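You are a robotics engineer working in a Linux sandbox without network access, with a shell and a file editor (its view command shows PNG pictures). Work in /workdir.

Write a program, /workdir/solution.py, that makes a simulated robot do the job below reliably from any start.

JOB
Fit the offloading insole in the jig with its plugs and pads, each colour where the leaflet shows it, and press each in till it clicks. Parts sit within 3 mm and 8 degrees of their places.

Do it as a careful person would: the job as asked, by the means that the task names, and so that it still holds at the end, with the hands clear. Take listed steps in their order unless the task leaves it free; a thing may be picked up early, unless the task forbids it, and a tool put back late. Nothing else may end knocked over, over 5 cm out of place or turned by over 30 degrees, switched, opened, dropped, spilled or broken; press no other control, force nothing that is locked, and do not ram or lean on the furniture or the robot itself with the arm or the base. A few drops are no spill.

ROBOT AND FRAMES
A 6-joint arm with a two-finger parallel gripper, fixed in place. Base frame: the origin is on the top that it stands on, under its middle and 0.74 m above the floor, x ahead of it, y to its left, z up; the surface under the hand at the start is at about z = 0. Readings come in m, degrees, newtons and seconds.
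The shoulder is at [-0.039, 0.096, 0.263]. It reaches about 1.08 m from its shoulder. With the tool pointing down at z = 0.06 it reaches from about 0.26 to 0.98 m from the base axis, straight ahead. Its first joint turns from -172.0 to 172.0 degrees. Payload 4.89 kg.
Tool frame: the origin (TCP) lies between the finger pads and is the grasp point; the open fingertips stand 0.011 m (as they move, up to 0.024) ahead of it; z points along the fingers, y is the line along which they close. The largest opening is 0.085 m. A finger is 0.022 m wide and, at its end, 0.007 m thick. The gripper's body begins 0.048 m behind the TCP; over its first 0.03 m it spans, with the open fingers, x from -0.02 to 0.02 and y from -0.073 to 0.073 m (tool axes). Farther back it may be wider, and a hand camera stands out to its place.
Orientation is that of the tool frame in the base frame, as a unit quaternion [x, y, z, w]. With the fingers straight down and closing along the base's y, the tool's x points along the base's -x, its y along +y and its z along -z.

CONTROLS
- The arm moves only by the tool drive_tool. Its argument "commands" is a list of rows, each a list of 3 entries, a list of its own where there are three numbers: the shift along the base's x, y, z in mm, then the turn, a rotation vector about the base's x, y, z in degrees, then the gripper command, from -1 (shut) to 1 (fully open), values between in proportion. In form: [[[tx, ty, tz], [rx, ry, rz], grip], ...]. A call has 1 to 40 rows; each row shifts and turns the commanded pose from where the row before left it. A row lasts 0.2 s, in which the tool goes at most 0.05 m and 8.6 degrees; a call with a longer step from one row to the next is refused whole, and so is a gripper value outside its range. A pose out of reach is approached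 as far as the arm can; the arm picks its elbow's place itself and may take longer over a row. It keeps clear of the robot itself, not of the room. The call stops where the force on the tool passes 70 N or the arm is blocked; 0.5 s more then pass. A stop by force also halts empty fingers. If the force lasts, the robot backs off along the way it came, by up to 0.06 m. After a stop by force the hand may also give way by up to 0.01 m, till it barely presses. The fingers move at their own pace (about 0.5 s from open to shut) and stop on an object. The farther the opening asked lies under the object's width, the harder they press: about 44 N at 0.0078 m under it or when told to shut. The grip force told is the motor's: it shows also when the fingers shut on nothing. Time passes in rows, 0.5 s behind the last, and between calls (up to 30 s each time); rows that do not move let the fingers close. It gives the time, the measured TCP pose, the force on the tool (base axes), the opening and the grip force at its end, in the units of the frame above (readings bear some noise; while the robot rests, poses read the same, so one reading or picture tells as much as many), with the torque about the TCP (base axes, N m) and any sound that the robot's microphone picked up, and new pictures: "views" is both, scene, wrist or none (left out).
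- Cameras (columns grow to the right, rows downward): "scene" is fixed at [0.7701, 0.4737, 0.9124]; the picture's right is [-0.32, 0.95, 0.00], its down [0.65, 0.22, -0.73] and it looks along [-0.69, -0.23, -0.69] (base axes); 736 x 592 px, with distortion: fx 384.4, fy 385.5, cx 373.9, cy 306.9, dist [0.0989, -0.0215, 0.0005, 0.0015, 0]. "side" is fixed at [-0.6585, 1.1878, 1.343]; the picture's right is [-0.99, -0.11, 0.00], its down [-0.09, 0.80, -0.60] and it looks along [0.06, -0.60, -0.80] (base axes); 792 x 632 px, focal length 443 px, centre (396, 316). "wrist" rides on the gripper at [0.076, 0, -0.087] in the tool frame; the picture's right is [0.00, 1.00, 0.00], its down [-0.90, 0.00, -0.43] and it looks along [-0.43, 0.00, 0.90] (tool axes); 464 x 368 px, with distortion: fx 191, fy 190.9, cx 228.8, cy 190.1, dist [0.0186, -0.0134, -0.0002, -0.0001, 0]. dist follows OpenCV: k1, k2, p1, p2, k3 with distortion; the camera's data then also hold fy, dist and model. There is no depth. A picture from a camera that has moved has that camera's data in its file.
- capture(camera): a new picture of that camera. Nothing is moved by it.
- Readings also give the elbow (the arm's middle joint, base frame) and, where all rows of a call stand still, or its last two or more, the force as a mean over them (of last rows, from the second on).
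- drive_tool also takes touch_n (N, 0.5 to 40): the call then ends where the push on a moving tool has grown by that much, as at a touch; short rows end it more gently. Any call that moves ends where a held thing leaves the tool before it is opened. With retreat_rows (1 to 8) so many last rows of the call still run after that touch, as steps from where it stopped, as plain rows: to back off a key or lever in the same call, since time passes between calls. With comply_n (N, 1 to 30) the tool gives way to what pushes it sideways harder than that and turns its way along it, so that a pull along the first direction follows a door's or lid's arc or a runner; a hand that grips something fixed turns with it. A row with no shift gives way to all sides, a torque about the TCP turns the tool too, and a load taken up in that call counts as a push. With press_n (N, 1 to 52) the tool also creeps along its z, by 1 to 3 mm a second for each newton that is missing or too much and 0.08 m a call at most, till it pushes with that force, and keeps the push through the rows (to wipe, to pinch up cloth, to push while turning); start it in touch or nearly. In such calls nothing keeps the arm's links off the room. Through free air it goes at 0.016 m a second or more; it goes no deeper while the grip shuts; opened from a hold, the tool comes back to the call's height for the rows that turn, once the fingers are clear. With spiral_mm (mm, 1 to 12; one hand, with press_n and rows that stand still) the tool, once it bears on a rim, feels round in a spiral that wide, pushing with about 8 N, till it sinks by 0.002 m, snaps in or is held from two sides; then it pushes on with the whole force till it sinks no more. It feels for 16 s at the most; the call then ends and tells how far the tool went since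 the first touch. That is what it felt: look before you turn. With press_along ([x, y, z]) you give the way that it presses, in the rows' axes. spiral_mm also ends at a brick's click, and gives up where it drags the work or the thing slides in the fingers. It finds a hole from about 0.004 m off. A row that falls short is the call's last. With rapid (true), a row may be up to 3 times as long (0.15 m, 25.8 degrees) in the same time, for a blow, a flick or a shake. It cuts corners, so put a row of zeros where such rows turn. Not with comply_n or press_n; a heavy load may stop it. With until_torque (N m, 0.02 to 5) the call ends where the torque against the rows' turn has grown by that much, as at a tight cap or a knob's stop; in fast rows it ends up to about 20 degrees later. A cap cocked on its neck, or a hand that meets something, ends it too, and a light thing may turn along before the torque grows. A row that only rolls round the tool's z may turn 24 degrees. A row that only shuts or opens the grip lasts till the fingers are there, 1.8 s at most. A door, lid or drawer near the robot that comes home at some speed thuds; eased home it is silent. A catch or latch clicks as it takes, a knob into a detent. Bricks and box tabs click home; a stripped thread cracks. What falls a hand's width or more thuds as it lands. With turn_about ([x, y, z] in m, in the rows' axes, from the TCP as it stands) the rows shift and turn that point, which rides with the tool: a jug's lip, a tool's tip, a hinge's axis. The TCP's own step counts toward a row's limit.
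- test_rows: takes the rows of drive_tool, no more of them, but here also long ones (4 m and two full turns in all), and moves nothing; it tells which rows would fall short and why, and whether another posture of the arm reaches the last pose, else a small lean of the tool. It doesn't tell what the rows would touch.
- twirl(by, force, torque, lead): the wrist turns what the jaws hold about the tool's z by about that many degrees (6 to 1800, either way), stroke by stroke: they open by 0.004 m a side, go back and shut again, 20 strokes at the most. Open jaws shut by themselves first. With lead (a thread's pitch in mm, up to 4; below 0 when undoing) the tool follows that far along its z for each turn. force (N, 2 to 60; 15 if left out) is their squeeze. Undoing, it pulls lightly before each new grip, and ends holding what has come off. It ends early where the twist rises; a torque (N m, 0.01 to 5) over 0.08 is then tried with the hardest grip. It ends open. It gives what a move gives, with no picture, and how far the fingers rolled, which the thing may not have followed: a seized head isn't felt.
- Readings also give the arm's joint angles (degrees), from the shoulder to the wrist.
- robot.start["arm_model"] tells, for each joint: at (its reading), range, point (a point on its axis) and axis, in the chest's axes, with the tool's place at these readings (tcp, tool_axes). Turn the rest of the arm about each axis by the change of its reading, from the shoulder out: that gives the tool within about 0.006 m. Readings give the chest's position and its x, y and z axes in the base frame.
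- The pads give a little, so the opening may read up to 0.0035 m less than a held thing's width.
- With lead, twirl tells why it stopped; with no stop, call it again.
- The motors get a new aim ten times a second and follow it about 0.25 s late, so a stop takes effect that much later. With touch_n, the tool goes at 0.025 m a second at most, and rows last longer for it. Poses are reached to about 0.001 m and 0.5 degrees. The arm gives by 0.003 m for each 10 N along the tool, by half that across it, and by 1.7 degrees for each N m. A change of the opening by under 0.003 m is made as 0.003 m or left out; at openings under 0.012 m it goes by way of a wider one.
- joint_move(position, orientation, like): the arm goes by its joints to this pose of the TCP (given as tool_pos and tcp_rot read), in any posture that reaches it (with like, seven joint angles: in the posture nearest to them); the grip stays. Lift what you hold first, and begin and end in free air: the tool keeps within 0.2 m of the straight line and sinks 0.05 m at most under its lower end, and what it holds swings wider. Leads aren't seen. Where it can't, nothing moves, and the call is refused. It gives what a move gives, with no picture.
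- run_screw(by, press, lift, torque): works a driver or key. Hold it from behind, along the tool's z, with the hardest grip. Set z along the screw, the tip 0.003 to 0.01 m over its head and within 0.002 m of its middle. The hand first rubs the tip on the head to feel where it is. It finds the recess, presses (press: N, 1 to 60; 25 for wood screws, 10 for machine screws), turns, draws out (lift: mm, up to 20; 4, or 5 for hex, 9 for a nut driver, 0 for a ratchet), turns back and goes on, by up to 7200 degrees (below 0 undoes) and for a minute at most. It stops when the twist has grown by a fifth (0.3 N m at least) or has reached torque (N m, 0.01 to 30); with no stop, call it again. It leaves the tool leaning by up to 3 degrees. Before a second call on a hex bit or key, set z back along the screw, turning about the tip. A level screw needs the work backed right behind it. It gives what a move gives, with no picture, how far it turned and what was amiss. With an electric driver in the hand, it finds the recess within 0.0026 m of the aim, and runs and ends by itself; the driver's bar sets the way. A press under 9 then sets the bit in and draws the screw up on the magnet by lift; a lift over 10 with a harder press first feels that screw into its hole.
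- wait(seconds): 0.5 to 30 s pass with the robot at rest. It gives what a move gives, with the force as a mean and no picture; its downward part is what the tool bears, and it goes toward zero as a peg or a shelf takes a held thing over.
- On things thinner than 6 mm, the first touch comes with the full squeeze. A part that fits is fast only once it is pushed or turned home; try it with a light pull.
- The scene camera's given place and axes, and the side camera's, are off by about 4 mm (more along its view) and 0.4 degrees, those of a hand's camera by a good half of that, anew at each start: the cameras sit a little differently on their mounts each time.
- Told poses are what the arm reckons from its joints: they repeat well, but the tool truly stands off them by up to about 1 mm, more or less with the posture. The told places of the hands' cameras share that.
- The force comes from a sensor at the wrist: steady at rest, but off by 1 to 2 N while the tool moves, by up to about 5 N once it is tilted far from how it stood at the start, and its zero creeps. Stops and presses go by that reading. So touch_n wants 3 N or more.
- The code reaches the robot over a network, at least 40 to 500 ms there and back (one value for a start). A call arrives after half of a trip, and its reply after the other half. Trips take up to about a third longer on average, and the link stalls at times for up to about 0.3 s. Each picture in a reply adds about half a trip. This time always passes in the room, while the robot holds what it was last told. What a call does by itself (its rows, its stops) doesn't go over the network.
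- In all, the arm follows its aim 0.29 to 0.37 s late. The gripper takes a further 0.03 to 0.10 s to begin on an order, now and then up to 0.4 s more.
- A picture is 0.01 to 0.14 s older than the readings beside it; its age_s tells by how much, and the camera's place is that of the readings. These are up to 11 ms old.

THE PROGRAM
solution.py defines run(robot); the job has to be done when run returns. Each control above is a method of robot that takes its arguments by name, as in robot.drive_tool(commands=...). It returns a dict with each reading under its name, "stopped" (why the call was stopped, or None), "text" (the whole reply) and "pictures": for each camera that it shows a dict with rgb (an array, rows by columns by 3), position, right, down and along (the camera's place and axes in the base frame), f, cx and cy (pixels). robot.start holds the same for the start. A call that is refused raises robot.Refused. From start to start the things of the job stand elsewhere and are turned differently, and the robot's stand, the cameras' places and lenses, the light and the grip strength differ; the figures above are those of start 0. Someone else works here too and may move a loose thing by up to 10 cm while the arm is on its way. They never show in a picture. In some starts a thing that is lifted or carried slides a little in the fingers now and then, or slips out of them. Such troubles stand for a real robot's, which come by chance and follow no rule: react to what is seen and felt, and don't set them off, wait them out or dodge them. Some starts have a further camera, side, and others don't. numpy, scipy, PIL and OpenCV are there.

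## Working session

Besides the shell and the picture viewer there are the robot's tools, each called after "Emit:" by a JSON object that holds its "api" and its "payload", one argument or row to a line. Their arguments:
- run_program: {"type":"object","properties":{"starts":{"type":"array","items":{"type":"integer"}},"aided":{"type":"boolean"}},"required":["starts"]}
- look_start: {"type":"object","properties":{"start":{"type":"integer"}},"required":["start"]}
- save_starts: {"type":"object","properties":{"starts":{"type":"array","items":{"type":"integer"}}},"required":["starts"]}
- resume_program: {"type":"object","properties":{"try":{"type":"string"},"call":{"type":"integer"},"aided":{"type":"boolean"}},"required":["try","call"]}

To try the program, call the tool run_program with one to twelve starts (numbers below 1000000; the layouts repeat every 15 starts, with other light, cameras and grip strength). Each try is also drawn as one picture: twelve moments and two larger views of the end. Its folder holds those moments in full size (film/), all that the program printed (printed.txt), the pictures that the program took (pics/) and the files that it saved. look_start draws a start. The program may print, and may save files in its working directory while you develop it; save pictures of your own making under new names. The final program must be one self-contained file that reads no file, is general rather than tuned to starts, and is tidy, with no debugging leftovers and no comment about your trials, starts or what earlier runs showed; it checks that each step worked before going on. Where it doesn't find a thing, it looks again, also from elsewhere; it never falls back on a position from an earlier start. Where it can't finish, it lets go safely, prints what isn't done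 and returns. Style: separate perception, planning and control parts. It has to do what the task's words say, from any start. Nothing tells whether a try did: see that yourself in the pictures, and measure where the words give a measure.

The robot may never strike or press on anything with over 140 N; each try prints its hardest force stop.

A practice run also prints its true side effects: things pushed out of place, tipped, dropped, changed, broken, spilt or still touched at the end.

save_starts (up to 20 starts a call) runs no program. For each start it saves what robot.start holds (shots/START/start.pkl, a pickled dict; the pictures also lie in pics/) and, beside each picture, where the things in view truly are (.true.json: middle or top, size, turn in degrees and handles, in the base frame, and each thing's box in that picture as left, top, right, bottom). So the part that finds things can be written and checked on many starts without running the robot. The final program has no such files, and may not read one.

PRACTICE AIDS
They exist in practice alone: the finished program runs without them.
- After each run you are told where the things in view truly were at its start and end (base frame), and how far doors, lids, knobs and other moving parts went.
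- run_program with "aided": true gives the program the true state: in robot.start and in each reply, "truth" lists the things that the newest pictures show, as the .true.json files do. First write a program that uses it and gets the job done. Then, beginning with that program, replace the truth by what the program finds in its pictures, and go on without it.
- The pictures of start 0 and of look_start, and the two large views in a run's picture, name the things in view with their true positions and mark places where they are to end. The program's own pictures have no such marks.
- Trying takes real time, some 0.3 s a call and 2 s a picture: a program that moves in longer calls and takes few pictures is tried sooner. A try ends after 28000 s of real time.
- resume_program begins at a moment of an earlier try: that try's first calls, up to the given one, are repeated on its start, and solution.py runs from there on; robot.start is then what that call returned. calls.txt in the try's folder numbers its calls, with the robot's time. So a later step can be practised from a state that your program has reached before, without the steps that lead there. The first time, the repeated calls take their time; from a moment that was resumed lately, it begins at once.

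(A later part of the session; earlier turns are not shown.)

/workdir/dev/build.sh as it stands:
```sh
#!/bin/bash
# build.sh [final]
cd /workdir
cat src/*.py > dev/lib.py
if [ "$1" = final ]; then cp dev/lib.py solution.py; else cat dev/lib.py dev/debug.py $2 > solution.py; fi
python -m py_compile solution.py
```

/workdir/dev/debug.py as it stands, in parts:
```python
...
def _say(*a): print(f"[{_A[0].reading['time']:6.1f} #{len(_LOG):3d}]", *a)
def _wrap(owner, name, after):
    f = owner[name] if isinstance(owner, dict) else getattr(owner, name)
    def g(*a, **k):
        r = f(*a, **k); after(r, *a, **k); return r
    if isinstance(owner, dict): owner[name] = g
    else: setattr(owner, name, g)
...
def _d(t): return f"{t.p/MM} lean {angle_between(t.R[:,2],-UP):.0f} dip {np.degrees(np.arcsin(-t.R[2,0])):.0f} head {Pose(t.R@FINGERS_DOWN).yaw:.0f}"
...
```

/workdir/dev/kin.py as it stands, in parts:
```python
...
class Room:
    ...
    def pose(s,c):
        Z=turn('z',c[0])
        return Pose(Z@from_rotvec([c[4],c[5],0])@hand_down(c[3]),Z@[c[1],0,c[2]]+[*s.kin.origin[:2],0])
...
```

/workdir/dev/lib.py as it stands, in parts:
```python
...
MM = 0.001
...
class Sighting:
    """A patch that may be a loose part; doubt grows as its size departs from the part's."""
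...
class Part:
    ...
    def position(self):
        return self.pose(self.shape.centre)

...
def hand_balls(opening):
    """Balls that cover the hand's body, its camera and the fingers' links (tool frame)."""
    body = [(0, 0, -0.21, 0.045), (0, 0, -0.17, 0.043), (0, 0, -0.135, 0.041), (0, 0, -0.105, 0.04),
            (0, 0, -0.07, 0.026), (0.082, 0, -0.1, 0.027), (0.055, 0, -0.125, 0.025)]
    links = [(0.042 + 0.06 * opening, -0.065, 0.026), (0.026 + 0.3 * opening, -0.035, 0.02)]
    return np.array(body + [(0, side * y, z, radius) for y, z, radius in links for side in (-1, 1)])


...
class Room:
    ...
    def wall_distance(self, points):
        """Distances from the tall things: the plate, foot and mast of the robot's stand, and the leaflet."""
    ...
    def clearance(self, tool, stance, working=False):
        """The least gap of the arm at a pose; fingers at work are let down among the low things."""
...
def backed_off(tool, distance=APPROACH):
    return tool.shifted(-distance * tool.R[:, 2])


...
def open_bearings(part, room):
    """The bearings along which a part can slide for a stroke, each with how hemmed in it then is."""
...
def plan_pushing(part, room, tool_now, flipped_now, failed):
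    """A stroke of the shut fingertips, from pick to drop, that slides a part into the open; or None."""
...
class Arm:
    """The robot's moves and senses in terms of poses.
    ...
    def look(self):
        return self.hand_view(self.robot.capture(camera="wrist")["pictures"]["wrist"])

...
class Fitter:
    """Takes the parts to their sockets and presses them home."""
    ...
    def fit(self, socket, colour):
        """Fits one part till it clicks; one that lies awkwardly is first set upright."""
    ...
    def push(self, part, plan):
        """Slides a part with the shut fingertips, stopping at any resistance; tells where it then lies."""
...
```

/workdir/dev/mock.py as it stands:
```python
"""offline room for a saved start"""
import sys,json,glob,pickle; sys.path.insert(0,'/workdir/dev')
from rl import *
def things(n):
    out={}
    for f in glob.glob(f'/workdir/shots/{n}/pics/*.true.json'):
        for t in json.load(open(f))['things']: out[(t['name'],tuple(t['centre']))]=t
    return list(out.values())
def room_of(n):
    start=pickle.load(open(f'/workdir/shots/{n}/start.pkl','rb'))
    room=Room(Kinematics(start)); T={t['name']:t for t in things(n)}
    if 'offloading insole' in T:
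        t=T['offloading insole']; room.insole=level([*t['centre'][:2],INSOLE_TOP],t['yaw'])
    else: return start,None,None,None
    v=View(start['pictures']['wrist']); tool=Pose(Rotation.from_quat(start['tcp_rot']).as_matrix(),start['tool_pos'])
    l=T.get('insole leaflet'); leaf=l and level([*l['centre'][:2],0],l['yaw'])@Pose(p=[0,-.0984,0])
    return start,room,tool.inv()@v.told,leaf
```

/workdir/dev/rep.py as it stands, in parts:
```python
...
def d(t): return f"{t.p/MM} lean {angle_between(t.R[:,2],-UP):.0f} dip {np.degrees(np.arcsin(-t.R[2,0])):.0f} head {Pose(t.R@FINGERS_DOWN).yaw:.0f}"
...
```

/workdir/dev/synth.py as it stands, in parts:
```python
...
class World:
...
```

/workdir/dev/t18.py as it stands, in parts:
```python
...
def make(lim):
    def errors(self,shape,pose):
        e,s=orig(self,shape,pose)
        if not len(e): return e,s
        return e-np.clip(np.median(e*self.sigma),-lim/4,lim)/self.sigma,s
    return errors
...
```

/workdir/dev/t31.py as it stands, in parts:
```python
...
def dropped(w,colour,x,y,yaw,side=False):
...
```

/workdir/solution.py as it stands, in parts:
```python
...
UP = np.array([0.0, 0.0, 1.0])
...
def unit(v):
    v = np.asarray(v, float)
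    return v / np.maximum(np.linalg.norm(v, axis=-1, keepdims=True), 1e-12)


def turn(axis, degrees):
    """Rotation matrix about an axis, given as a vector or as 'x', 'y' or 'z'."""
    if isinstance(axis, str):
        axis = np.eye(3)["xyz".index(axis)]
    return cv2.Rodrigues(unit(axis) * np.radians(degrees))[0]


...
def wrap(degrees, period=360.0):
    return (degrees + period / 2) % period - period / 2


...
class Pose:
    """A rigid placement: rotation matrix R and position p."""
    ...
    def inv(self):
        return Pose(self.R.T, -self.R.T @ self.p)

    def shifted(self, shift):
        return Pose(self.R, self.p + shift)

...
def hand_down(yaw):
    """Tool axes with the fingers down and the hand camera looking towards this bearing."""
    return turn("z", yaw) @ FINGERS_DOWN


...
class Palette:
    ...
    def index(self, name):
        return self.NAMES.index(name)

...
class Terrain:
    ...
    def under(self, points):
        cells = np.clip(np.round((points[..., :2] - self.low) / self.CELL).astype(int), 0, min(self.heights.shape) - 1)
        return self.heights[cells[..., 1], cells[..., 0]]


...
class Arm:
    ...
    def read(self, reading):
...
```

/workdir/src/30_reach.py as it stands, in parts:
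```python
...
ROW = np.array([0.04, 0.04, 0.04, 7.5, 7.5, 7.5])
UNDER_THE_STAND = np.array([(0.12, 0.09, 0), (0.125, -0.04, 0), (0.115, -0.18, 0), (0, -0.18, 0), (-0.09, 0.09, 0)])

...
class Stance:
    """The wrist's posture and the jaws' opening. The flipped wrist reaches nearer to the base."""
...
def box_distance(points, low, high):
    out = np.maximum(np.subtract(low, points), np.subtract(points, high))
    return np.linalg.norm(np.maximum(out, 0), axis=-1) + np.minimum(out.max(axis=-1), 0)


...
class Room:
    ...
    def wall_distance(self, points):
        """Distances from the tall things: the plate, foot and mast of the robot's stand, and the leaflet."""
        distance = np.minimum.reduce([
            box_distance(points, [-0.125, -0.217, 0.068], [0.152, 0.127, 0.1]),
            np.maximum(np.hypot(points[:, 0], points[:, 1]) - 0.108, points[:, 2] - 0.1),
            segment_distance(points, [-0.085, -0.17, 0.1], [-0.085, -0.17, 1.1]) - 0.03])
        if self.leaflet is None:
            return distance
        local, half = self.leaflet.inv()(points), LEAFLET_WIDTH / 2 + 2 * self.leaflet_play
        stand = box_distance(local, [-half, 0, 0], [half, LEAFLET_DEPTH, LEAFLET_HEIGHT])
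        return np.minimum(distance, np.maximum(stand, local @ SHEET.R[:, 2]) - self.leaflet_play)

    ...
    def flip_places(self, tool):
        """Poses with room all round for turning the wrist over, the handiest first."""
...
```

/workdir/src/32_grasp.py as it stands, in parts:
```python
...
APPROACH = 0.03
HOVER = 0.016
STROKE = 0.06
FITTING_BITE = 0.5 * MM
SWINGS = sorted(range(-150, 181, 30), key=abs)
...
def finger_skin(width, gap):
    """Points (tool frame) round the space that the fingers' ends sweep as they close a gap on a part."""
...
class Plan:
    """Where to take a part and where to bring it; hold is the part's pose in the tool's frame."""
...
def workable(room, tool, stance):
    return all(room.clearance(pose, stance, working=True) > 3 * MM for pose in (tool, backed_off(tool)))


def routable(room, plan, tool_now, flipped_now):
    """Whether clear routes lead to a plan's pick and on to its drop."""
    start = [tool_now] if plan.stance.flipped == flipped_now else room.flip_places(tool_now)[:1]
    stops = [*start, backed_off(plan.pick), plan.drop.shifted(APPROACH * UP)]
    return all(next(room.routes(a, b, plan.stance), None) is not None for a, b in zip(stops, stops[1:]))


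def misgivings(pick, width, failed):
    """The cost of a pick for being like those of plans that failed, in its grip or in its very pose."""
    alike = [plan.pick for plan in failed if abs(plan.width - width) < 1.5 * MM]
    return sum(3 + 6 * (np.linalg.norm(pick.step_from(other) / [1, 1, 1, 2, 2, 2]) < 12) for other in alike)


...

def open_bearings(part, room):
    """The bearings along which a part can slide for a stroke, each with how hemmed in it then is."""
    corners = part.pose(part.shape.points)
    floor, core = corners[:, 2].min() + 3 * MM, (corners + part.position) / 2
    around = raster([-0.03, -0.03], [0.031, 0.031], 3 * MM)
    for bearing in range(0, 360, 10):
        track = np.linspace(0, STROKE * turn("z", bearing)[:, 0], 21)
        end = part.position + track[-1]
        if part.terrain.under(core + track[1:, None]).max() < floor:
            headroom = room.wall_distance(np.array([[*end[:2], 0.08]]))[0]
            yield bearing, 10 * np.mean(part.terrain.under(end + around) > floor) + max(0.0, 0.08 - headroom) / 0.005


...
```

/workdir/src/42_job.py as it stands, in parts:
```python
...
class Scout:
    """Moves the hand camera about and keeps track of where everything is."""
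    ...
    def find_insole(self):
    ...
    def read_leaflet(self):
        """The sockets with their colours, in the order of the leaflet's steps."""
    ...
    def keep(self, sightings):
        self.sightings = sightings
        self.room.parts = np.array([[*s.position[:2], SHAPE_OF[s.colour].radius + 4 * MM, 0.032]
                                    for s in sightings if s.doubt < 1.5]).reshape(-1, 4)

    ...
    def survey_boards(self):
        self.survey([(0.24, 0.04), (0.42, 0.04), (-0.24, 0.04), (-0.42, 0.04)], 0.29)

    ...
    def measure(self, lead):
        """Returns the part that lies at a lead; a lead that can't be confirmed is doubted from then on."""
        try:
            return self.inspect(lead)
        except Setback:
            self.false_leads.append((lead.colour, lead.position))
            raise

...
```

```bash
cd /workdir/dev && cat > t32.py <<'E'
from synth import *
from rep import d
import lib
w=World(9)
for x,yaw in((.008,0),(.012,30)):
    part=w.part('blue',np.array([x,-.21]),yaw); print([(b,round(h,1)) for b,h in open_bearings(part,w.room)])
    seen=[]
    def wk(room,tool,st):
        seen.append((room.clearance(tool,st,True),room.clearance(backed_off(tool),st,True),tool,st)); return False
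    lib.workable=wk; lib.plan_pushing(part,w.room,w.tool,w.flipped,[])
    seen.sort(key=lambda s:-s[0]); print(len(seen))
    for c,b,t,st in seen[:8]:
        hb=hand_balls(0); print('  %.4f %.4f'%(c,b),d(t),st.flipped,np.round((w.room.wall_distance(t(hb[:,:3]))-hb[:,3])/MM))
E
python3 t32.py
```

```text
[(90, np.float64(21.1)), (100, np.float64(19.8)), (110, np.float64(18.4)), (120, np.float64(18.4)), (130, np.float64(18.4)), (140, np.float64(18.4)), (150, np.float64(18.4)), (160, np.float64(18.4)), (170, np.float64(18.4)), (180, np.float64(17.4)), (190, np.float64(15.3)), (200, np.float64(13.3)), (210, np.float64(11.4)), (220, np.float64(9.7)), (230, np.float64(8.2)), (240, np.float64(7.0)), (250, np.float64(6.1)), (260, np.float64(7.0)), (270, np.float64(8.3))]
3260
  0.0180 0.0114 [   8.36 -235.08   28.15] lean 40 dip -40 head -80 True [130.  96.  67.  45.  36.  34.  56.  41.  26.  27.  18.]
  0.0178 0.0080 [   4.   -234.17   28.15] lean 40 dip -40 head -90 True [131.  96.  68.  45.  36.  33.  56.  33.  33.  22.  22.]
  0.0178 0.0079 [   8.   -234.17   28.15] lean 40 dip -40 head -90 True [131.  96.  68.  45.  36.  33.  56.  33.  33.  22.  22.]
  0.0170 0.0114 [   8.36 -235.08   28.15] lean 40 dip 40 head 100 True [130.  96.  67.  45.  36. 117. 114.  26.  41.  18.  27.]
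  0.0170 0.0079 [   8.   -234.17   28.15] lean 40 dip 40 head 90 True [131.  96.  68.  45.  36. 118. 115.  33.  33.  22.  22.]
  0.0170 0.0080 [   4.   -234.17   28.15] lean 40 dip 40 head 90 True [131.  96.  68.  45.  36. 118. 115.  33.  33.  22.  22.]
  0.0168 0.0084 [   8.   -229.95   31.15] lean 40 dip 40 head 90 True [129.  94.  65.  41.  32. 114. 110.  29.  29.  17.  17.]
  0.0168 0.0084 [   8.   -229.95   31.15] lean 40 dip -40 head -90 True [129.  94.  65.  41.  32.  35.  56.  29.  29.  17.  17.]
[(90, np.float64(21.6)), (100, np.float64(20.2)), (110, np.float64(18.4)), (120, np.float64(18.4)), (130, np.float64(18.4)), (140, np.float64(18.4)), (150, np.float64(18.4)), (160, np.float64(18.4)), (170, np.float64(18.4)), (180, np.float64(17.4)), (190, np.float64(15.3)), (200, np.float64(13.3)), (210, np.float64(11.4)), (220, np.float64(9.7)), (230, np.float64(8.2)), (240, np.float64(7.0)), (250, np.float64(6.1)), (260, np.float64(7.5)), (270, np.float64(8.7))]
1656
  0.0179 0.0081 [  12.   -231.04   31.15] lean 40 dip 40 head 90 True [130.  95.  66.  42.  33. 115. 112.  30.  30.  18.  18.]
  0.0179 0.0081 [  12.   -231.04   31.15] lean 40 dip -40 head -90 True [130.  95.  66.  42.  33.  35.  56.  30.  30.  18.  18.]
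  0.0179 0.0081 [   8.   -231.04   31.15] lean 40 dip 40 head 90 True [130.  95.  66.  42.  33. 115. 112.  30.  30.  18.  18.]
  0.0179 0.0081 [   8.   -231.04   31.15] lean 40 dip -40 head -90 True [130.  95.  66.  42.  33.  35.  56.  30.  30.  18.  18.]
  0.0175 0.0076 [   8.   -235.25   28.15] lean 40 dip -40 head -90 True [132.  97.  69.  46.  37.  34.  57.  34.  34.  23.  23.]
  0.0170 0.0076 [   8.   -235.25   28.15] lean 40 dip 40 head 90 True [132.  97.  69.  46.  37. 119. 116.  34.  34.  23.  23.]
  0.0168 0.0318 [  16.82 -238.9    27.33] lean 60 dip -60 head -60 False [137. 107.  82.  61.  49.  51.  74.  66.  24.  45.  22.]
  0.0168 0.0318 [  12.82 -238.9    27.33] lean 60 dip -60 head -60 False [137. 107.  82.  61.  49.  51.  74.  66.  24.  45.  22.]
```

```bash
cd /workdir && python3 - <<'E'
def sub(path, old, new):
    s=open(path).read(); assert s.count(old)==1,(path,old,s.count(old)); open(path,'w').write(s.replace(old,new))
s=open('src/32_grasp.py').read()
s=s[:s.index('def open_bearings')].replace('STROKE = 0.06\n','')
s+='''def hemmed_in(part, shift, room):
    """How little room the hand would have round a part after a shift."""
    corners = part.pose(part.shape.points) + shift
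    middle, floor = part.position + shift, corners[:, 2].min() + 3 * MM
    rings = corners + np.multiply.outer(np.arange(0, 16, 2) * MM, unit((corners - middle) * [1, 1, 0]))
    headroom = min(box_distance(middle[:2], *STAND_PLATE[:, :2]), room.wall_distance(middle[None])[0])
    return 1.5 * (part.terrain.under(rings).max(axis=1) > floor).sum() + max(0.0, 0.06 - headroom) / 0.005


def strokes(part, room):
    """Straight slides that a part is free to make and that give it more room, with their costs."""
    corners, present = part.pose(part.shape.points), hemmed_in(part, np.zeros(3), room)
    floor, core = corners[:, 2].min() + 3 * MM, (corners + part.position) / 2
    for bearing, length in itertools.product(range(0, 360, 15), (0.02, 0.035, 0.05)):
        stroke = length * turn("z", bearing)[:, 0]
        cost = hemmed_in(part, stroke, room)
        if cost < present and part.terrain.under(core + np.linspace(0, stroke, 13)[1:, None]).max() < floor:
            yield cost, stroke


def pushers(part, stroke):
    """Poses of the shut fingers behind a part from which they can make a stroke, with their costs."""
    corners, way, side = part.pose(part.shape.points), unit(stroke), np.cross(UP, unit(stroke))
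    bearing = np.degrees(np.arctan2(way[1], way[0]))
    for swing, tilt, height in itertools.product(SWINGS, range(-60, 41, 20), (3 * MM, 6 * MM)):
        R = hand_down(bearing + swing) @ turn("y", -tilt)
        tool = Pose(R, (corners[:, 2].min() + height - (finger_skin(0, 0) @ R[2]).min()) * UP)
        skin = tool(finger_skin(0, 0))
        blade = skin[skin[:, 2] < corners[:, 2].max() + MM]
        front = blade[blade @ way > (blade @ way).max() - 3 * MM].mean(axis=0)
        for aside in (0, -3 * MM, 3 * MM):
            shift = (((corners @ way).min() - (blade @ way).max() - 2 * MM) * way
                     + ((part.position - front) @ side + aside) * side)
            swept = skin + shift + np.linspace(0, stroke, 13)[:, None]
            if (swept[..., 2] - part.terrain.under(swept)).min() > MM:
                yield (height + abs(aside)) / (3 * MM) + abs(tilt) / 40 + abs(wrap(swing, 90)) / 15, tool.shifted(shift)


def plan_pushing(part, room, tool_now, flipped_now, failed):
    """A stroke of the shut fingertips, from pick to drop, that slides a part into the open; or None."""
    options = [(cost + effort + misgivings(pick, 0, failed) + 2.5 * (flipped != flipped_now),
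                Plan(pick, pick.shifted(stroke), pick.inv() @ part.pose, 0, Stance(flipped, 0)))
               for cost, stroke in strokes(part, room) for effort, pick in pushers(part, stroke)
               for flipped in (False, True)]
    for _, plan in sorted(options, key=lambda option: option[0]):
        tools = (Pose(plan.pick.R, point) for point in np.linspace(plan.pick.p, plan.drop.p, 5))
        if all(workable(room, tool, plan.stance) for tool in tools) and routable(room, plan, tool_now, flipped_now, 1):
            return plan
    return None
'''
s=s.replace('''def routable(room, plan, tool_now, flipped_now):
    """Whether clear routes lead to a plan's pick and on to its drop."""
    start = [tool_now] if plan.stance.flipped == flipped_now else room.flip_places(tool_now)[:1]
    stops = [*start, backed_off(plan.pick), plan.drop.shifted(APPROACH * UP)]
''','''def routable(room, plan, tool_now, flipped_now):
    """Whether clear routes lead to a plan's pick and, if the part is gripped there, on to its drop."""
    start = [tool_now] if plan.stance.flipped == flipped_now else room.flip_places(tool_now)[:1]
    stops = [*start, backed_off(plan.pick)] + ([plan.drop.shifted(APPROACH * UP)] if plan.width else [])
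''').replace('routable(room, plan, tool_now, flipped_now, 1)','routable(room, plan, tool_now, flipped_now)')
open('src/32_grasp.py','w').write(s)
sub('src/30_reach.py','''UNDER_THE_STAND =''','''STAND_PLATE = np.array([[-0.125, -0.217, 0.068], [0.152, 0.127, 0.1]])
UNDER_THE_STAND =''')
sub('src/30_reach.py','''box_distance(points, [-0.125, -0.217, 0.068], [0.152, 0.127, 0.1]),''','''box_distance(points, *STAND_PLATE),''')
E
dev/build.sh final; awk 'length>120 {print FILENAME": "FNR": "length}' solution.py; cd dev; cat > t33.py <<'E'
from t31 import *
from rep import d
rng=np.random.default_rng(0)
def chain_(w,make,xy):
    out=[]
    for k in range(4):
        part=make(xy)
        if part is None: out.append('invalid'); break
        t=time.time(); kind,p=w.plan(part); out.append(kind+(f" [{d(p.pick)} f{p.stance.flipped:d} by {(p.drop.p-p.pick.p)[:2]/MM}]" if kind=='push' else '')+' %.0fs'%(time.time()-t))
        if kind!='push': break
        xy=xy+(p.drop.p-p.pick.p)[:2]*(1-2*MM/np.linalg.norm(p.drop.p-p.pick.p))
    print(' -> '.join(out),flush=True)
if sys.argv[1]=='a':
    w=World(9)
    for xy in ((.008,-.21),(.012,-.21),(.014,-.21),(.012,-.23),(.012,-.195),(.012,-.25),(.008,-.18)):
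        print(xy,end=' '); chain_(w,lambda q:w.part('blue',q,rng.uniform(0,60)),np.array(xy))
else:
    w=World(3); print('3',end=' '); chain_(w,lambda q:w.part('red',q,167),np.array([.1688,-.1999]))
    for x,y,side in((.152,0,0),(0,.052,0),(.149,0,1),(0,.056,1)):
        print((x,y,side),end=' '); chain_(w,lambda q:dropped(w,'red',*w.insole.inv()([*q,0])[:2],0 if x else 90,side),w.insole([x,y,0])[:2])
E
export OMP_NUM_THREADS=1 OPENBLAS_NUM_THREADS=1; (python3 t33.py b > /tmp/side.txt 2>&1 &); python3 t33.py a; cat /tmp/side.txt
```

```text
(0.008, -0.21) push [[   4.36 -208.     27.33] lean 60 dip -60 head -75 f0 by [  9.06 -33.81]] 5s -> invalid
(0.012, -0.21) push [[   8.44 -208.3    27.33] lean 60 dip -60 head -75 f0 by [  5.18 -19.32]] 4s -> invalid
(0.014, -0.21) NONE 4s
(0.012, -0.23) push [[   9.   -221.62   28.15] lean 40 dip -40 head -90 f1 by [ -0. -20.]] 4s -> push [[   8.37 -246.03   27.33] lean 60 dip -60 head -75 f0 by [  5.18 -19.32]] 5s -> invalid
(0.012, -0.195) NONE 4s
(0.012, -0.25) push [[   9.   -247.89   27.33] lean 60 dip -60 head -90 f0 by [ -0. -35.]] 4s -> move 2s
(0.008, -0.18) NONE 5s
3 push [[ 176.57 -180.58   31.15] lean 40 dip 40 head -165 f0 by [-12.94 -48.3 ]] 3s -> move 2s
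(0.152, 0, 0) NONE 2s
(0, 0.052, 0) NONE 2s
(0.149, 0, 1) NONE 1s
(0, 0.056, 1) push [[ 267.06 -457.67   42.94] lean 20 dip 20 head -180 f0 by [  0. -50.]] 3s -> move 1s
```

```bash
cd /workdir && python3 - <<'E'
def sub(path, old, new):
    s=open(path).read(); assert s.count(old)==1,(path,old,s.count(old)); open(path,'w').write(s.replace(old,new))
sub('src/32_grasp.py','''    floor, core = corners[:, 2].min() + 3 * MM, (corners + part.position) / 2
    for bearing, length in itertools.product(range(0, 360, 15), (0.02, 0.035, 0.05)):
        stroke = length * turn("z", bearing)[:, 0]
        cost = hemmed_in(part, stroke, room)
        if cost < present and part.terrain.under(core + np.linspace(0, stroke, 13)[1:, None]).max() < floor:
            yield cost, stroke
''','''    for bearing, length in itertools.product(range(0, 360, 10), (0.02, 0.035, 0.05)):
        stroke = length * turn("z", bearing)[:, 0]
        heights = part.terrain.under(corners + np.linspace(0, stroke, 13)[:, None])
        rubbing = np.mean(heights > corners[:, 2].min() + 3 * MM, axis=1)
        cost = hemmed_in(part, stroke, room)
        if cost < present and rubbing[-1] <= rubbing[0] and rubbing.max() < rubbing[0] + 0.2:
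            yield cost, stroke
''')
sub('src/32_grasp.py','''range(-60, 41, 20), (3 * MM, 6 * MM)):''','''(0, 20, -20, 40, -40, -55, -65), (3 * MM, 6 * MM)):''')
E
dev/build.sh final; awk 'length>120 {print FILENAME": "FNR": "length}' solution.py; cd dev; export OMP_NUM_THREADS=1 OPENBLAS_NUM_THREADS=1; (python3 t33.py b > /tmp/side.txt 2>&1 &); python3 t33.py a; cat /tmp/side.txt
```

```text
(0.008, -0.21) push [[   3.84 -203.7    22.94] lean 65 dip -65 head -80 f0 by [  3.47 -19.7 ]] 6s -> push [[  11.13 -223.74   25.94] lean 65 dip -65 head -90 f0 by [ -0. -50.]] 5s -> move 2s
(0.012, -0.21) NONE 6s
(0.014, -0.21) NONE 6s
(0.012, -0.23) push [[   9.   -226.53   25.94] lean 65 dip -65 head -90 f0 by [ -0. -50.]] 6s -> move 2s
(0.012, -0.195) NONE 6s
(0.012, -0.25) push [[   9.   -245.79   25.94] lean 65 dip -65 head -90 f0 by [ -0. -35.]] 7s -> move 2s
(0.008, -0.18) NONE 8s
3 push [[ 173.16 -178.89   28.15] lean 40 dip 40 head 170 f0 by [ -8.68 -49.24]] 4s -> move 2s
(0.152, 0, 0) push [[ 351.56 -329.89   39.94] lean 20 dip 20 head 70 f0 by [-46.98  17.1 ]] 5s -> invalid
(0, 0.052, 0) NONE 4s
(0.149, 0, 1) NONE 4s
(0, 0.056, 1) push [[ 267.06 -457.67   42.94] lean 20 dip 20 head -180 f0 by [  0. -50.]] 4s -> move 2s
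```

```bash
cd /workdir/dev && cat > t32.py <<'E'
from synth import *
from rep import d
w=World(9)
for x,y,yaw in((.012,-.21,16),(.012,-.195,30)):
    part=w.part('blue',np.array([x,y]),yaw); print(hemmed_in(part,np.zeros(3),w.room))
    for c,s in sorted(strokes(part,w.room),key=lambda o:np.arctan2(o[1][1],o[1][0])%(2*np.pi)):
        if np.linalg.norm(s)>.021: continue
        seen=sorted([(w.room.clearance(t,Stance(f,0),True),t,f) for e,t in pushers(part,s) for f in(False,True)],key=lambda o:-o[0])
        if seen:
            cl,t,f=seen[0]; hb=hand_balls(0); print(round(c,1),s[:2]/MM,len(seen),'%.4f'%cl,d(t),f,np.round((w.room.wall_distance(t(hb[:,:3]))-hb[:,3])/MM))
        else: print(round(c,1),s[:2]/MM,0)
E
python3 t32.py
```

```text
23.9
21.7 [-6.84 18.79] 152 -0.0057 [  21.3  -235.11   28.55] lean 55 dip -55 head -40 False [93. 68. 48. 33. 29. 40. 53. 59. -6. 40.  6.]
18.4 [-10.    17.32] 54 -0.0189 [  25.77 -233.55   28.55] lean 55 dip -55 head -30 False [ 71.  47.  31.  20.  19.  36.  44.  54. -19.  37.   1.]
16.5 [-12.86  15.32] 6 -0.0453 [  29.75 -226.68   28.55] lean 55 dip -55 head 10 False [ 23. -13. -35. -45. -26.  26.  20.  16. -24.  16.  -1.]
16.0 [-15.32  12.86] 0
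15.4 [-17.32  10.  ] 0
14.8 [-18.79   6.84] 0
14.1 [-19.7    3.47] 0
13.4 [-20.   0.] 0
12.7 [-19.7   -3.47] 0
12.0 [-18.79  -6.84] 0
11.4 [-17.32 -10.  ] 0
10.8 [-15.32 -12.86] 4 -0.0595 [  13.36 -192.75   31.15] lean 40 dip -40 head -170 True [-17. -30. -31. -28. -41.  33.  12. -39.  -2. -10.  -9.]
10.3 [-12.86 -15.32] 10 -0.0389 [  12.56 -194.79   31.15] lean 40 dip -40 head -160 True [  2. -11. -14. -28. -33.  33.  17. -39.   6. -10.  -6.]
11.4 [-10.   -17.32] 54 -0.0272 [   4.8  -193.14   28.55] lean 55 dip -55 head -150 False [ 36.  10.  -9. -21. -21.  15.  10. -24.  13.  -1.   3.]
14.1 [ -6.84 -18.79] 146 -0.0092 [   2.04 -191.15   22.94] lean 65 dip -65 head -140 False [54. 30. 12. -5. -5. 14. 16. -8. 22. 10. 14.]
17.0 [ -3.47 -19.7 ] 304 -0.0028 [   9.81 -205.14   28.55] lean 55 dip -55 head -100 True [120.  85.  56.  33.  19.  31.  49.   7.  22.   3.   8.]
19.9 [ -0. -20.] 536 0.0012 [   9.   -206.02   25.94] lean 65 dip -65 head -90 False [135. 100.  70.  44.  28.  35.  59.  24.  24.  14.  14.]
25.4
23.2 [-6.84 18.79] 148 -0.0201 [  21.41 -220.42   28.55] lean 55 dip -55 head -40 False [ 79.  54.  34.  19.  14.  32.  42.  44. -20.  26.  -1.]
19.9 [-10.    17.32] 58 -0.0238 [  25.38 -217.88   28.55] lean 55 dip -55 head -30 False [ 57.  32.  15.   4.   4.  29.  33.  38. -24.  22.  -1.]
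19.5 [-12.86  15.32] 6 -0.0512 [  29.47 -211.34   28.55] lean 55 dip -55 head 10 False [ 23. -13. -35. -51. -27.  26.  20.   1. -24.   4.  -1.]
19.0 [-15.32  12.86] 0
18.4 [-17.32  10.  ] 0
17.8 [-18.79   6.84] 0
17.1 [-19.7    3.47] 0
16.4 [-20.   0.] 0
15.7 [-19.7   -3.47] 0
15.0 [-18.79  -6.84] 0
14.4 [-17.32 -10.  ] 0
13.8 [-15.32 -12.86] 0
13.3 [-12.86 -15.32] 6 -0.0499 [  10.48 -177.61   31.15] lean 40 dip -40 head -160 True [-13. -27. -31. -28. -41.  33.   8. -39. -12. -10. -10.]
12.9 [-10.   -17.32] 58 -0.0330 [  14.39 -177.65   31.94] lean 20 dip -20 head -150 False [-18. -12.  -4.  -9. -28.  27.  43. -33. -18. -17. -17.]
15.6 [ -6.84 -18.79] 148 -0.0161 [   3.69 -179.72   25.94] lean 65 dip -65 head -140 False [ 43.  19.   0. -16. -13.   8.  10. -11.  10.   7.   7.]
18.5 [ -3.47 -19.7 ] 312 -0.0075 [   9.79 -190.24   28.55] lean 55 dip -55 head -100 True [106.  70.  41.  18.   4.  27.  37.  -7.   7.  -1.   0.]
21.4 [ -0. -20.] 536 -0.0005 [  12.   -190.57   28.55] lean 55 dip -55 head -90 True [109.  73.  43.  20.   5.  27.  38.   1.   1.  -0.  -0.]
```

```bash
cd /workdir && sed -i 's/(0, 20, -20, 40, -40, -55, -65)/(0, 20, -20, 40, -40, -50, -60)/' src/32_grasp.py && cat > dev/x_under.py <<'E'


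_wrap(G, 'plan_pushing', lambda r, part, *a: _say('  push', r and f"{_d(r.pick)} by {(r.drop.p-r.pick.p)/MM} flipped {r.stance.flipped}"))
_wrap(Scout, 'note', lambda r, s, v: _sys._getframe(3).f_code.co_name == 'search' and _say('  sweep', _d(v.tool), ' '.join(f"{x.colour}({x.position[0]:.3f},{x.position[1]:.3f})d{x.doubt:.1f}" for x in r)))
def _explore(robot):
    arm = Arm(robot); scout = Scout(arm); fitter = Fitter(arm, scout)
    scout.find_insole(); steps = scout.read_leaflet(); scout.survey_boards()
    y = scout.room.insole.p[1]
    if y > 0: jobs = [('yellow', (0.185, -0.052), (0.136, -0.03))]
    elif any(s.colour == 'blue' and s.position[0] < 0.03 for s in scout.sightings): jobs = [('blue', (0.012, -0.276), (0.009, -0.21))]
    else: jobs = [('yellow', (0.198, -0.185), (0.113, -0.17))]
    for colour, at, to in jobs:
        lead = min((s for s in scout.sightings if s.colour == colour), key=lambda s: np.linalg.norm(s.position[:2] - at))
        part = scout.measure(lead)
        stroke = np.r_[np.array(to) - part.position[:2], 0]; stroke = stroke + 2 * MM * unit(stroke)
        plans = sorted(((e, Plan(p, p.shifted(stroke), p.inv() @ part.pose, 0, Stance(f, 0))) for e, p in pushers(part, stroke) for f in (False, True)), key=lambda o: o[0])
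        plan = next(p for _, p in plans if all(workable(arm.room, Pose(p.pick.R, q), p.stance) for q in np.linspace(p.pick.p, p.drop.p, 7)) and routable(arm.room, p, arm.tool, arm.flipped))
        _say('scenario push', _d(plan.pick), plan.stance)
        _say('pushed to', fitter.push(part, plan) / MM); arm.look()
        scout.keep(scout.sightings[:-1] + [Sighting(colour, part.position)])
        for socket, c in steps:
            if c == colour:
                try: fitter.fit(socket, c); _say(socket.name, 'clicked')
                except (Setback, Unfinished) as e: _say(socket.name, e)
Fitter.ATTEMPTS = 7
_run = _explore
E
dev/build.sh dev dev/x_under.py
```

```text
(no output)
```

Emit:
{"api": "run_program", "payload": {
  "starts": [9,6,1]
}}

```text
start 9: the program ran to its end; ended at 461 s after 238 calls; force stops 0; side effects: none; picture: runs/023_start9/film.png
truly, at the start (base frame, m): heel plug middle [0.942, -0.308, 0.011], turned 39.0 degrees; arch pad middle [0.653, -0.376, 0.013], turned 37.0 degrees; side wedge middle [0.196, -0.319, 0.014], turned -132.0 degrees; forefoot dome middle [0.047, -0.386, 0.015], turned 33.0 degrees; toe bar middle [0.916, -0.152, 0.014], turned -39.0 degrees; medium plug middle [0.881, -0.349, 0.013], turned 44.0 degrees; firm plug middle [0.722, -0.19, 0.013], turned -165.0 degrees; soft plug middle [0.901, -0.232, 0.013], turned 157.0 degrees
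truly, at the end (base frame, m): heel plug middle [0.942, -0.308, 0.011], turned 39.0 degrees; arch pad middle [0.653, -0.376, 0.013], turned 37.0 degrees; side wedge middle [0.197, -0.319, 0.014], turned -132.0 degrees; forefoot dome middle [0.047, -0.386, 0.015], turned 33.0 degrees; toe bar middle [0.916, -0.152, 0.014], turned -39.0 degrees; medium plug middle [0.881, -0.349, 0.013], turned 44.0 degrees; firm plug middle [0.017, -0.217, 0.005], turned -90.0 degrees; firm plug middle [0.416, -0.221, 0.019], turned -179.0 degrees; soft plug middle [0.901, -0.232, 0.013], turned 157.0 degrees; insole right board middle [0.158, -0.26, 0.004], turned 180.0 degrees; offloading insole middle [0.48, -0.221, 0.017], turned 180.0 degrees; insole jig middle [0.48, -0.225, 0.01], turned -180.0 degrees
.36  0.16  0.23 -0.06 15.  ]
[ 219.2 # 33]   sweep [ 115.88 -362.    160.8 ] lean 15 dip -15 head 0 red(0.148,-0.374)d0.2 yellow(0.197,-0.181)d0.3 blue(0.016,-0.219)d0.0 teal(0.046,-0.386)d0.0
[ 242.0 # 37] fit blue [  16.34 -216.87    6.71] yaw 89.0 tilt 0.0 misfit 1.26 low 1.2
[ 242.0 # 37]   way up 0.00 at 0.176
[ 247.1 # 38]   way up 0.00 at 0.177
[ 259.2 # 39]   way up 0.00 at 0.177
[ 267.4 # 40]   way up 0.00 at 0.178
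[ 269.5 # 41]   way up 0.00 at 0.178
[ 269.5 # 41]   move None
[ 269.5 # 41]   push None
fourth ball: there is no room to grip the blue part; trying again
[ 278.2 # 42]   sweep [ 108.23 -270.07  197.63] lean 15 dip -15 head -30 yellow(0.198,-0.183)d0.3 blue(0.016,-0.217)d0.1 purple(0.196,-0.317)d0.2 teal(0.047,-0.387)d0.1
[ 303.3 # 46] fit blue [  16.43 -216.94    6.67] yaw -91.1 tilt 0.0 misfit 1.57 low 1.2
[ 303.3 # 46]   way up 0.00 at 0.179
[ 306.6 # 47]   way up 0.00 at 0.178
[ 315.1 # 48]   way up 0.00 at 0.177
[ 319.8 # 49]   way up 0.00 at 0.177
[ 328.1 # 50]   way up 0.00 at 0.178
[ 328.1 # 50]   move None
[ 328.1 # 50]   push None
fourth ball: there is no room to grip the blue part; trying again
[ 335.7 # 51]   sweep [ 114.93 -360.89  161.69] lean 15 dip -15 head 0 red(0.148,-0.374)d0.1 yellow(0.197,-0.181)d0.3 blue(0.015,-0.219)d0.0 teal(0.046,-0.386)d0.1
[ 362.0 # 55] fit blue [  16.48 -216.85    6.78] yaw 88.5 tilt 0.0 misfit 1.61 low 1.3
[ 362.0 # 55]   way up 0.00 at 0.178
[ 365.5 # 56]   way up 0.00 at 0.178
[ 374.2 # 57]   way up 0.00 at 0.177
[ 379.0 # 58]   way up 0.00 at 0.177
[ 390.2 # 59]   way up 0.00 at 0.179
[ 390.2 # 59]   move None
[ 390.2 # 59]   push None
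fourth ball: there is no room to grip the blue part; trying again
[ 398.0 # 60]   sweep [ 109.82 -269.93  199.08] lean 15 dip -15 head -30 yellow(0.197,-0.183)d0.2 blue(0.016,-0.217)d0.2 purple(0.197,-0.316)d0.2 teal(0.047,-0.387)d0.1
[ 423.2 # 64] fit blue [  16.24 -216.93    8.93] yaw -86.6 tilt 40.8 misfit 1.97 low 0.4
fourth ball: what was seen doesn't match the blue part; trying again
[ 445.9 # 68] fit blue [  16.3  -216.9     6.72] yaw 89.5 tilt 0.0 misfit 1.25 low 1.2
[ 445.9 # 68]   way up 0.00 at 0.176
[ 451.0 # 69]   way up 0.00 at 0.176
[ 453.3 # 70]   way up 0.00 at 0.176
[ 458.4 # 71]   way up 0.00 at 0.177
[ 460.8 # 72]   way up 0.00 at 0.177
[ 460.8 # 72]   move None
[ 460.8 # 72]   push None
fourth ball: there is no room to grip the blue part; trying again
[ 460.8 # 72] fourth ball the blue part could not be fitted
[ 460.8 # 72] end; cpu 53

start 6: the program ran to its end; ended at 334 s after 192 calls; force stops 0; side effects: none; picture: runs/023_start6/film.png
truly, at the start (base frame, m): heel plug middle [0.679, -0.347, 0.013], turned 83.0 degrees; arch pad middle [0.767, -0.432, 0.008], turned -174.0 degrees; side wedge middle [0.138, -0.385, 0.014], turned 19.0 degrees; forefoot dome middle [0.116, -0.325, 0.015], turned -22.0 degrees; toe bar middle [0.921, -0.207, 0.014], turned 85.0 degrees; soft plug middle [0.164, -0.28, 0.013], turned -67.0 degrees; medium plug middle [0.932, -0.261, 0.013], turned 126.0 degrees; firm plug middle [0.029, -0.261, 0.013], turned 72.0 degrees; firm plug middle [0.722, -0.19, 0.013], turned -165.0 degrees; medium plug middle [0.198, -0.185, 0.013], turned 160.0 degrees; soft plug middle [0.878, -0.095, 0.005], turned -16.0 degrees; insole leaflet middle [0.481, -0.52, 0.133], turned 177.0 degrees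; insole right board middle [0.158, -0.26, 0.004], turned -180.0 degrees
truly, at the end (base frame, m): heel plug middle [0.679, -0.347, 0.013], turned 83.0 degrees; arch pad middle [0.767, -0.432, 0.008], turned -174.0 degrees; side wedge middle [0.138, -0.385, 0.014], turned 19.0 degrees; forefoot dome middle [0.116, -0.325, 0.015], turned -22.0 degrees; toe bar middle [0.921, -0.207, 0.014], turned 85.0 degrees; medium plug middle [0.932, -0.261, 0.013], turned 126.0 degrees; firm plug middle [0.422, -0.204, 0.019], turned 179.0 degrees; firm plug middle [0.416, -0.221, 0.019], turned 180.0 degrees; soft plug middle [0.878, -0.095, 0.005], turned -16.0 degrees; offloading insole middle [0.48, -0.221, 0.017], turned -180.0 degrees; insole jig middle [0.48, -0.225, 0.01], turned -180.0 degrees; insole right board middle [0.158, -0.26, 0.004], turned -180.0 degrees; insole leaflet middle [0.481, -0.52, 0.133], turned 177.0 degrees; insole left board middle [0.802, -0.26, 0.004], turned 180.0 degrees
up 0.60 at 0.095
[ 127.2 # 24]   way up 0.40 at 0.094
[ 138.9 # 24]   grip asked 7.0 reads 14.1 force 24
[ 140.4 # 25]   held [-0.38 -0.08  0.07  0.   -0.02 -0.74]
[ 144.3 # 26]   insole [ 0.03 -0.13  0.01  0.   -0.02  0.02] share 0.80
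[ 144.3 # 26]   held [-1.06 -0.2  -0.04 -0.    0.01  0.22]
[ 147.5 # 26]   entry 4 [-0.14  0.01 -2.93  0.27] [0.0, 0.2, 0.2] [-0.02, 0.03, 0.0]
[ 154.0 # 26]   feel in bed_in short 3.8 [-0.3, 0.0, 1.6]
[ 158.6 # 26]    ['heard: snap'] [-5.8, 6.1, 32.8] z 48.4
[ 160.2 # 26] third ball clicked
[ 160.2 # 26] flip to True
[ 194.6 # 30] fit blue [   4.47 -220.71    6.89] yaw 72.9 tilt 89.3 misfit 0.37 low -0.3
[ 194.6 # 30]   way up 0.00 at 0.174
[ 197.2 # 31]   way up 0.00 at 0.175
[ 205.1 # 32]   way up 0.00 at 0.175
[ 214.2 # 33]   way up 0.00 at 0.174
[ 216.7 # 34]   way up 0.00 at 0.175
[ 216.7 # 34]   explore 3 [  0.06  -0.32   0.05 -10.87   2.58  14.64] [  -0.     -0.25    0.05 -105.48   40.54  -10.4 ]
[ 216.7 # 34]   explore 3 [  -0.     -0.25    0.05 -105.48   40.54  -10.4 ] [  0.23  -0.32   0.07 254.52   0.     0.  ]
[ 216.7 # 34]   move [   3.   -228.09   28.02] lean 42 dip -42 head -105 -> [ 232.41 -322.68   36.31] lean 0 dip -0 head -105 w 10.5 open 15.5 flipped True hold [-8.5  -0.25 20.75] result tilt 90
[ 227.5 # 34]   grip asked 3.5 reads 10.4 force 23
[ 229.1 # 34]   explore 4 [  -0.     -0.25    0.05 -105.48   40.54  -10.4 ] [  0.23  -0.32   0.07 254.52   0.     0.  ]
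[ 246.4 # 34]   feel in put_down short 0.9 [-0.2, -0.3, 0.4]
[ 264.9 # 38] fit blue [ 232.08 -327.69   15.03] yaw -106.6 tilt 89.8 misfit 0.84 low 7.9
[ 264.9 # 38]   way up -1.25 at 0.076
[ 264.9 # 38]   move [ 222.82 -324.62   35.36] lean 10 dip 10 head -15 -> [ 241.06 -319.57   30.89] lean 60 dip -60 head 45 w 16.2 open 26.2 flipped True hold [-6.    0.   21.74] result tilt 20
[ 274.4 # 38]   grip asked 9.2 reads 15.9 force 22
[ 301.9 # 42] fit blue [ 231.93 -329.99   13.18] yaw 58.2 tilt 0.0 misfit 0.42 low 7.7
[ 301.9 # 42]   way up 1.94 at 0.094
[ 312.6 # 42]   grip asked 7.0 reads 14.1 force 25
[ 314.2 # 43]   held [-0.07  0.02  0.1   0.   -0.02 -0.32]
[ 317.6 # 44]   insole [ 0.53 -0.17  0.02  0.    0.01  0.14] share 0.75
[ 317.6 # 44]   held [-0.49  0.06 -0.02  0.    0.   -0.28]
[ 320.7 # 44]   entry 4 [-0.03  0.08 -2.95  0.09] [-0.7, 0.7, 1.3] [-0.04, 0.01, -0.02]
[ 327.5 # 44]   feel in bed_in short 3.8 [0.1, -0.1, 1.2]
[ 332.2 # 44]    ['heard: snap'] [-1.6, 0.6, 28.2] z 48.1
[ 333.7 # 44] fourth ball clicked
[ 333.7 # 44] end; cpu 15

start 1: the program ran to its end; ended at 434 s after 228 calls; force stops 0; side effects: none; picture: runs/023_start1/film.png
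truly, at the start (base frame, m): heel plug middle [0.328, 0.611, 0.013], turned -18.0 degrees; arch pad middle [0.399, 0.572, 0.015], turned -21.0 degrees; side wedge middle [0.307, -0.144, 0.014], turned 4.0 degrees; forefoot dome middle [0.36, 0.048, 0.014], turned -102.0 degrees; toe bar middle [0.221, 0.613, 0.014], turned 42.0 degrees; soft plug middle [0.384, -0.013, 0.013], turned 131.0 degrees; medium plug middle [0.319, 0.689, 0.013], turned 120.0 degrees; firm plug middle [0.348, -0.236, 0.007], turned -160.0 degrees; firm plug middle [0.183, 0.489, 0.013], turned -78.0 degrees; medium plug middle [0.185, -0.052, 0.013], turned -110.0 degrees; soft plug middle [0.127, 0.637, 0.013], turned -112.0 degrees; insole leaflet middle [0.528, 0.228, 0.133], turned -86.0 degrees; blue shorts middle [0.549, 0.633, 0.032], its own corners (two of the hem, then the upper outer ends) [[0.508, 0.674, 0.001], [0.536, 0.547, 0.002], [0.585, 0.582, 0.002], [0.595, 0.718, 0.001]], the middle of its top edge [0.656, 0.629, 0.004], 23% lying open
truly, at the end (base frame, m): heel plug middle [0.328, 0.611, 0.013], turned -18.0 degrees; arch pad middle [0.399, 0.572, 0.015], turned -21.0 degrees; side wedge middle [0.307, -0.144, 0.014], turned 4.0 degrees; forefoot dome middle [0.36, 0.048, 0.014], turned -102.0 degrees; toe bar middle [0.221, 0.613, 0.014], turned 42.0 degrees; soft plug middle [0.384, -0.013, 0.013], turned 131.0 degrees; medium plug middle [0.186, 0.179, 0.019], turned 90.0 degrees; firm plug middle [0.348, -0.236, 0.007], turned -160.0 degrees; firm plug middle [0.183, 0.489, 0.013], turned -78.0 degrees; medium plug middle [0.239, 0.164, 0.019], turned 148.0 degrees; soft plug middle [0.127, 0.637, 0.013], turned -112.0 degrees; offloading insole middle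 [0.221, 0.23, 0.017], turned -90.0 degrees; insole jig middle [0.225, 0.23, 0.01], turned -90.0 degrees; insole right board middle [0.26, -0.092, 0.004], turned -90.0 degrees; insole leaflet middle [0.528, 0.228, 0.133], turned -86.0 degrees; insole left board middle [0.256, 0.565, 0.004], turned -93.0 degrees
 0.094
[ 265.9 # 33]   grip asked 7.0 reads 14.1 force 27
[ 267.5 # 34]   held [ 0.45 -0.03  0.07 -0.   -0.01 -0.25]
[ 272.5 # 35]   insole [ 0.38 -0.66  0.08 -0.05  0.01  0.01] share 0.85
[ 272.5 # 35]   held [ 0.04  0.17  0.04 -0.   -0.01  0.36]
[ 276.5 # 35]   entry 4 [-0.08 -0.28 -3.06  0.44] [0.2, 0.7, -0.4] [-0.08, 0.03, 0.01]
[ 284.4 # 35]   feel in bed_in short 4.0 [0.6, 0.4, 0.5]
[ 287.4 # 35]    ['heard: snap'] [1.2, 0.7, 15.2] z 48.4
[ 289.2 # 35] second ball clicked
[ 289.2 # 35] flip to False
[ 312.5 # 39] fit yellow [318.31 689.01  13.49] yaw 0.3 tilt 0.0 misfit 1.00 low 8.0
[ 312.5 # 39]   way up 0.54 at 0.064
[ 317.6 # 40]   way up -0.07 at 0.094
[ 329.3 # 41]   way up 1.17 at 0.062
[ 329.3 # 41]   no direct plan
[ 329.3 # 41]   move [318.31 689.01  33.29] lean 0 dip -0 head -60 -> [281.3 540.4  33.3] lean 0 dip -0 head -60 w 14.0 open 24.0 flipped False hold [ 0.   0.  19.8] result tilt 0
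[ 341.3 # 41]   grip asked 7.0 reads 14.1 force 26
[ 350.2 # 41]   feel in put_down short 2.4 [0.5, -0.3, 0.4]
[ 353.7 # 41] flip to True
[ 380.9 # 44]   explore None [  0.36   0.51   0.06 390.16  15.07 -25.94] [  0.28   0.48   0.06 270.06 -45.    -0.05]
[ 380.9 # 44]   explore None [  0.36   0.51   0.06 390.16  15.07 -25.94] [  0.28   0.5    0.07 270.06 -45.    -0.05]
[ 388.5 # 45] fit yellow [281.73 540.52  13.43] yaw -0.1 tilt 0.0 misfit 0.94 low 7.9
[ 388.5 # 45]   way up 0.43 at 0.094
[ 388.5 # 45]   explore None [  0.33   0.51   0.06 330.03 -14.85 -25.99] [  0.28   0.48   0.06 270.2  -45.    -0.16]
[ 392.7 # 46]   way up 1.53 at 0.075
[ 392.7 # 46]   explore 2 [  0.28   0.54   0.07 299.85   0.     0.  ] [  0.19   0.18   0.08 269.95   0.05   0.05]
[ 392.7 # 46]   explore 3 [  0.32   0.47   0.05 330.2  -22.36 -39.05] [  0.28   0.54   0.07 299.85   0.     0.  ]
[ 402.9 # 46]   grip asked 7.0 reads 14.1 force 26
[ 404.6 # 47]   held [-0.12 -0.08  0.08 -0.   -0.   -0.38]
[ 404.6 # 47]   explore 2 [  0.28   0.54   0.07 299.85   0.     0.  ] [  0.19   0.18   0.08 269.95   0.05   0.05]
[ 410.2 # 48]   insole [ 0.42 -0.94  0.11 -0.07 -0.    0.01] share 0.82
[ 410.2 # 48]   held [ 0.26  0.1   0.04  0.   -0.01 -0.17]
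[ 414.2 # 48]   entry 4 [-0.07  0.   -1.41  0.09] [0.9, 1.2, 4.3] [0.01, 0.08, -0.02]
[ 418.0 # 48]   entry 14 [-0.17 -0.5  -2.91  0.01] [0.8, 0.5, -0.4] [-0.01, 0.07, -0.03]
[ 425.9 # 48]   feel in bed_in short 3.7 [0.7, -0.4, 0.2]
[ 431.6 # 48]    ['heard: snap'] [2.4, 0.7, 32.0] z 48.1
[ 433.4 # 48] fifth ball clicked
[ 433.4 # 48] end; cpu 20
```

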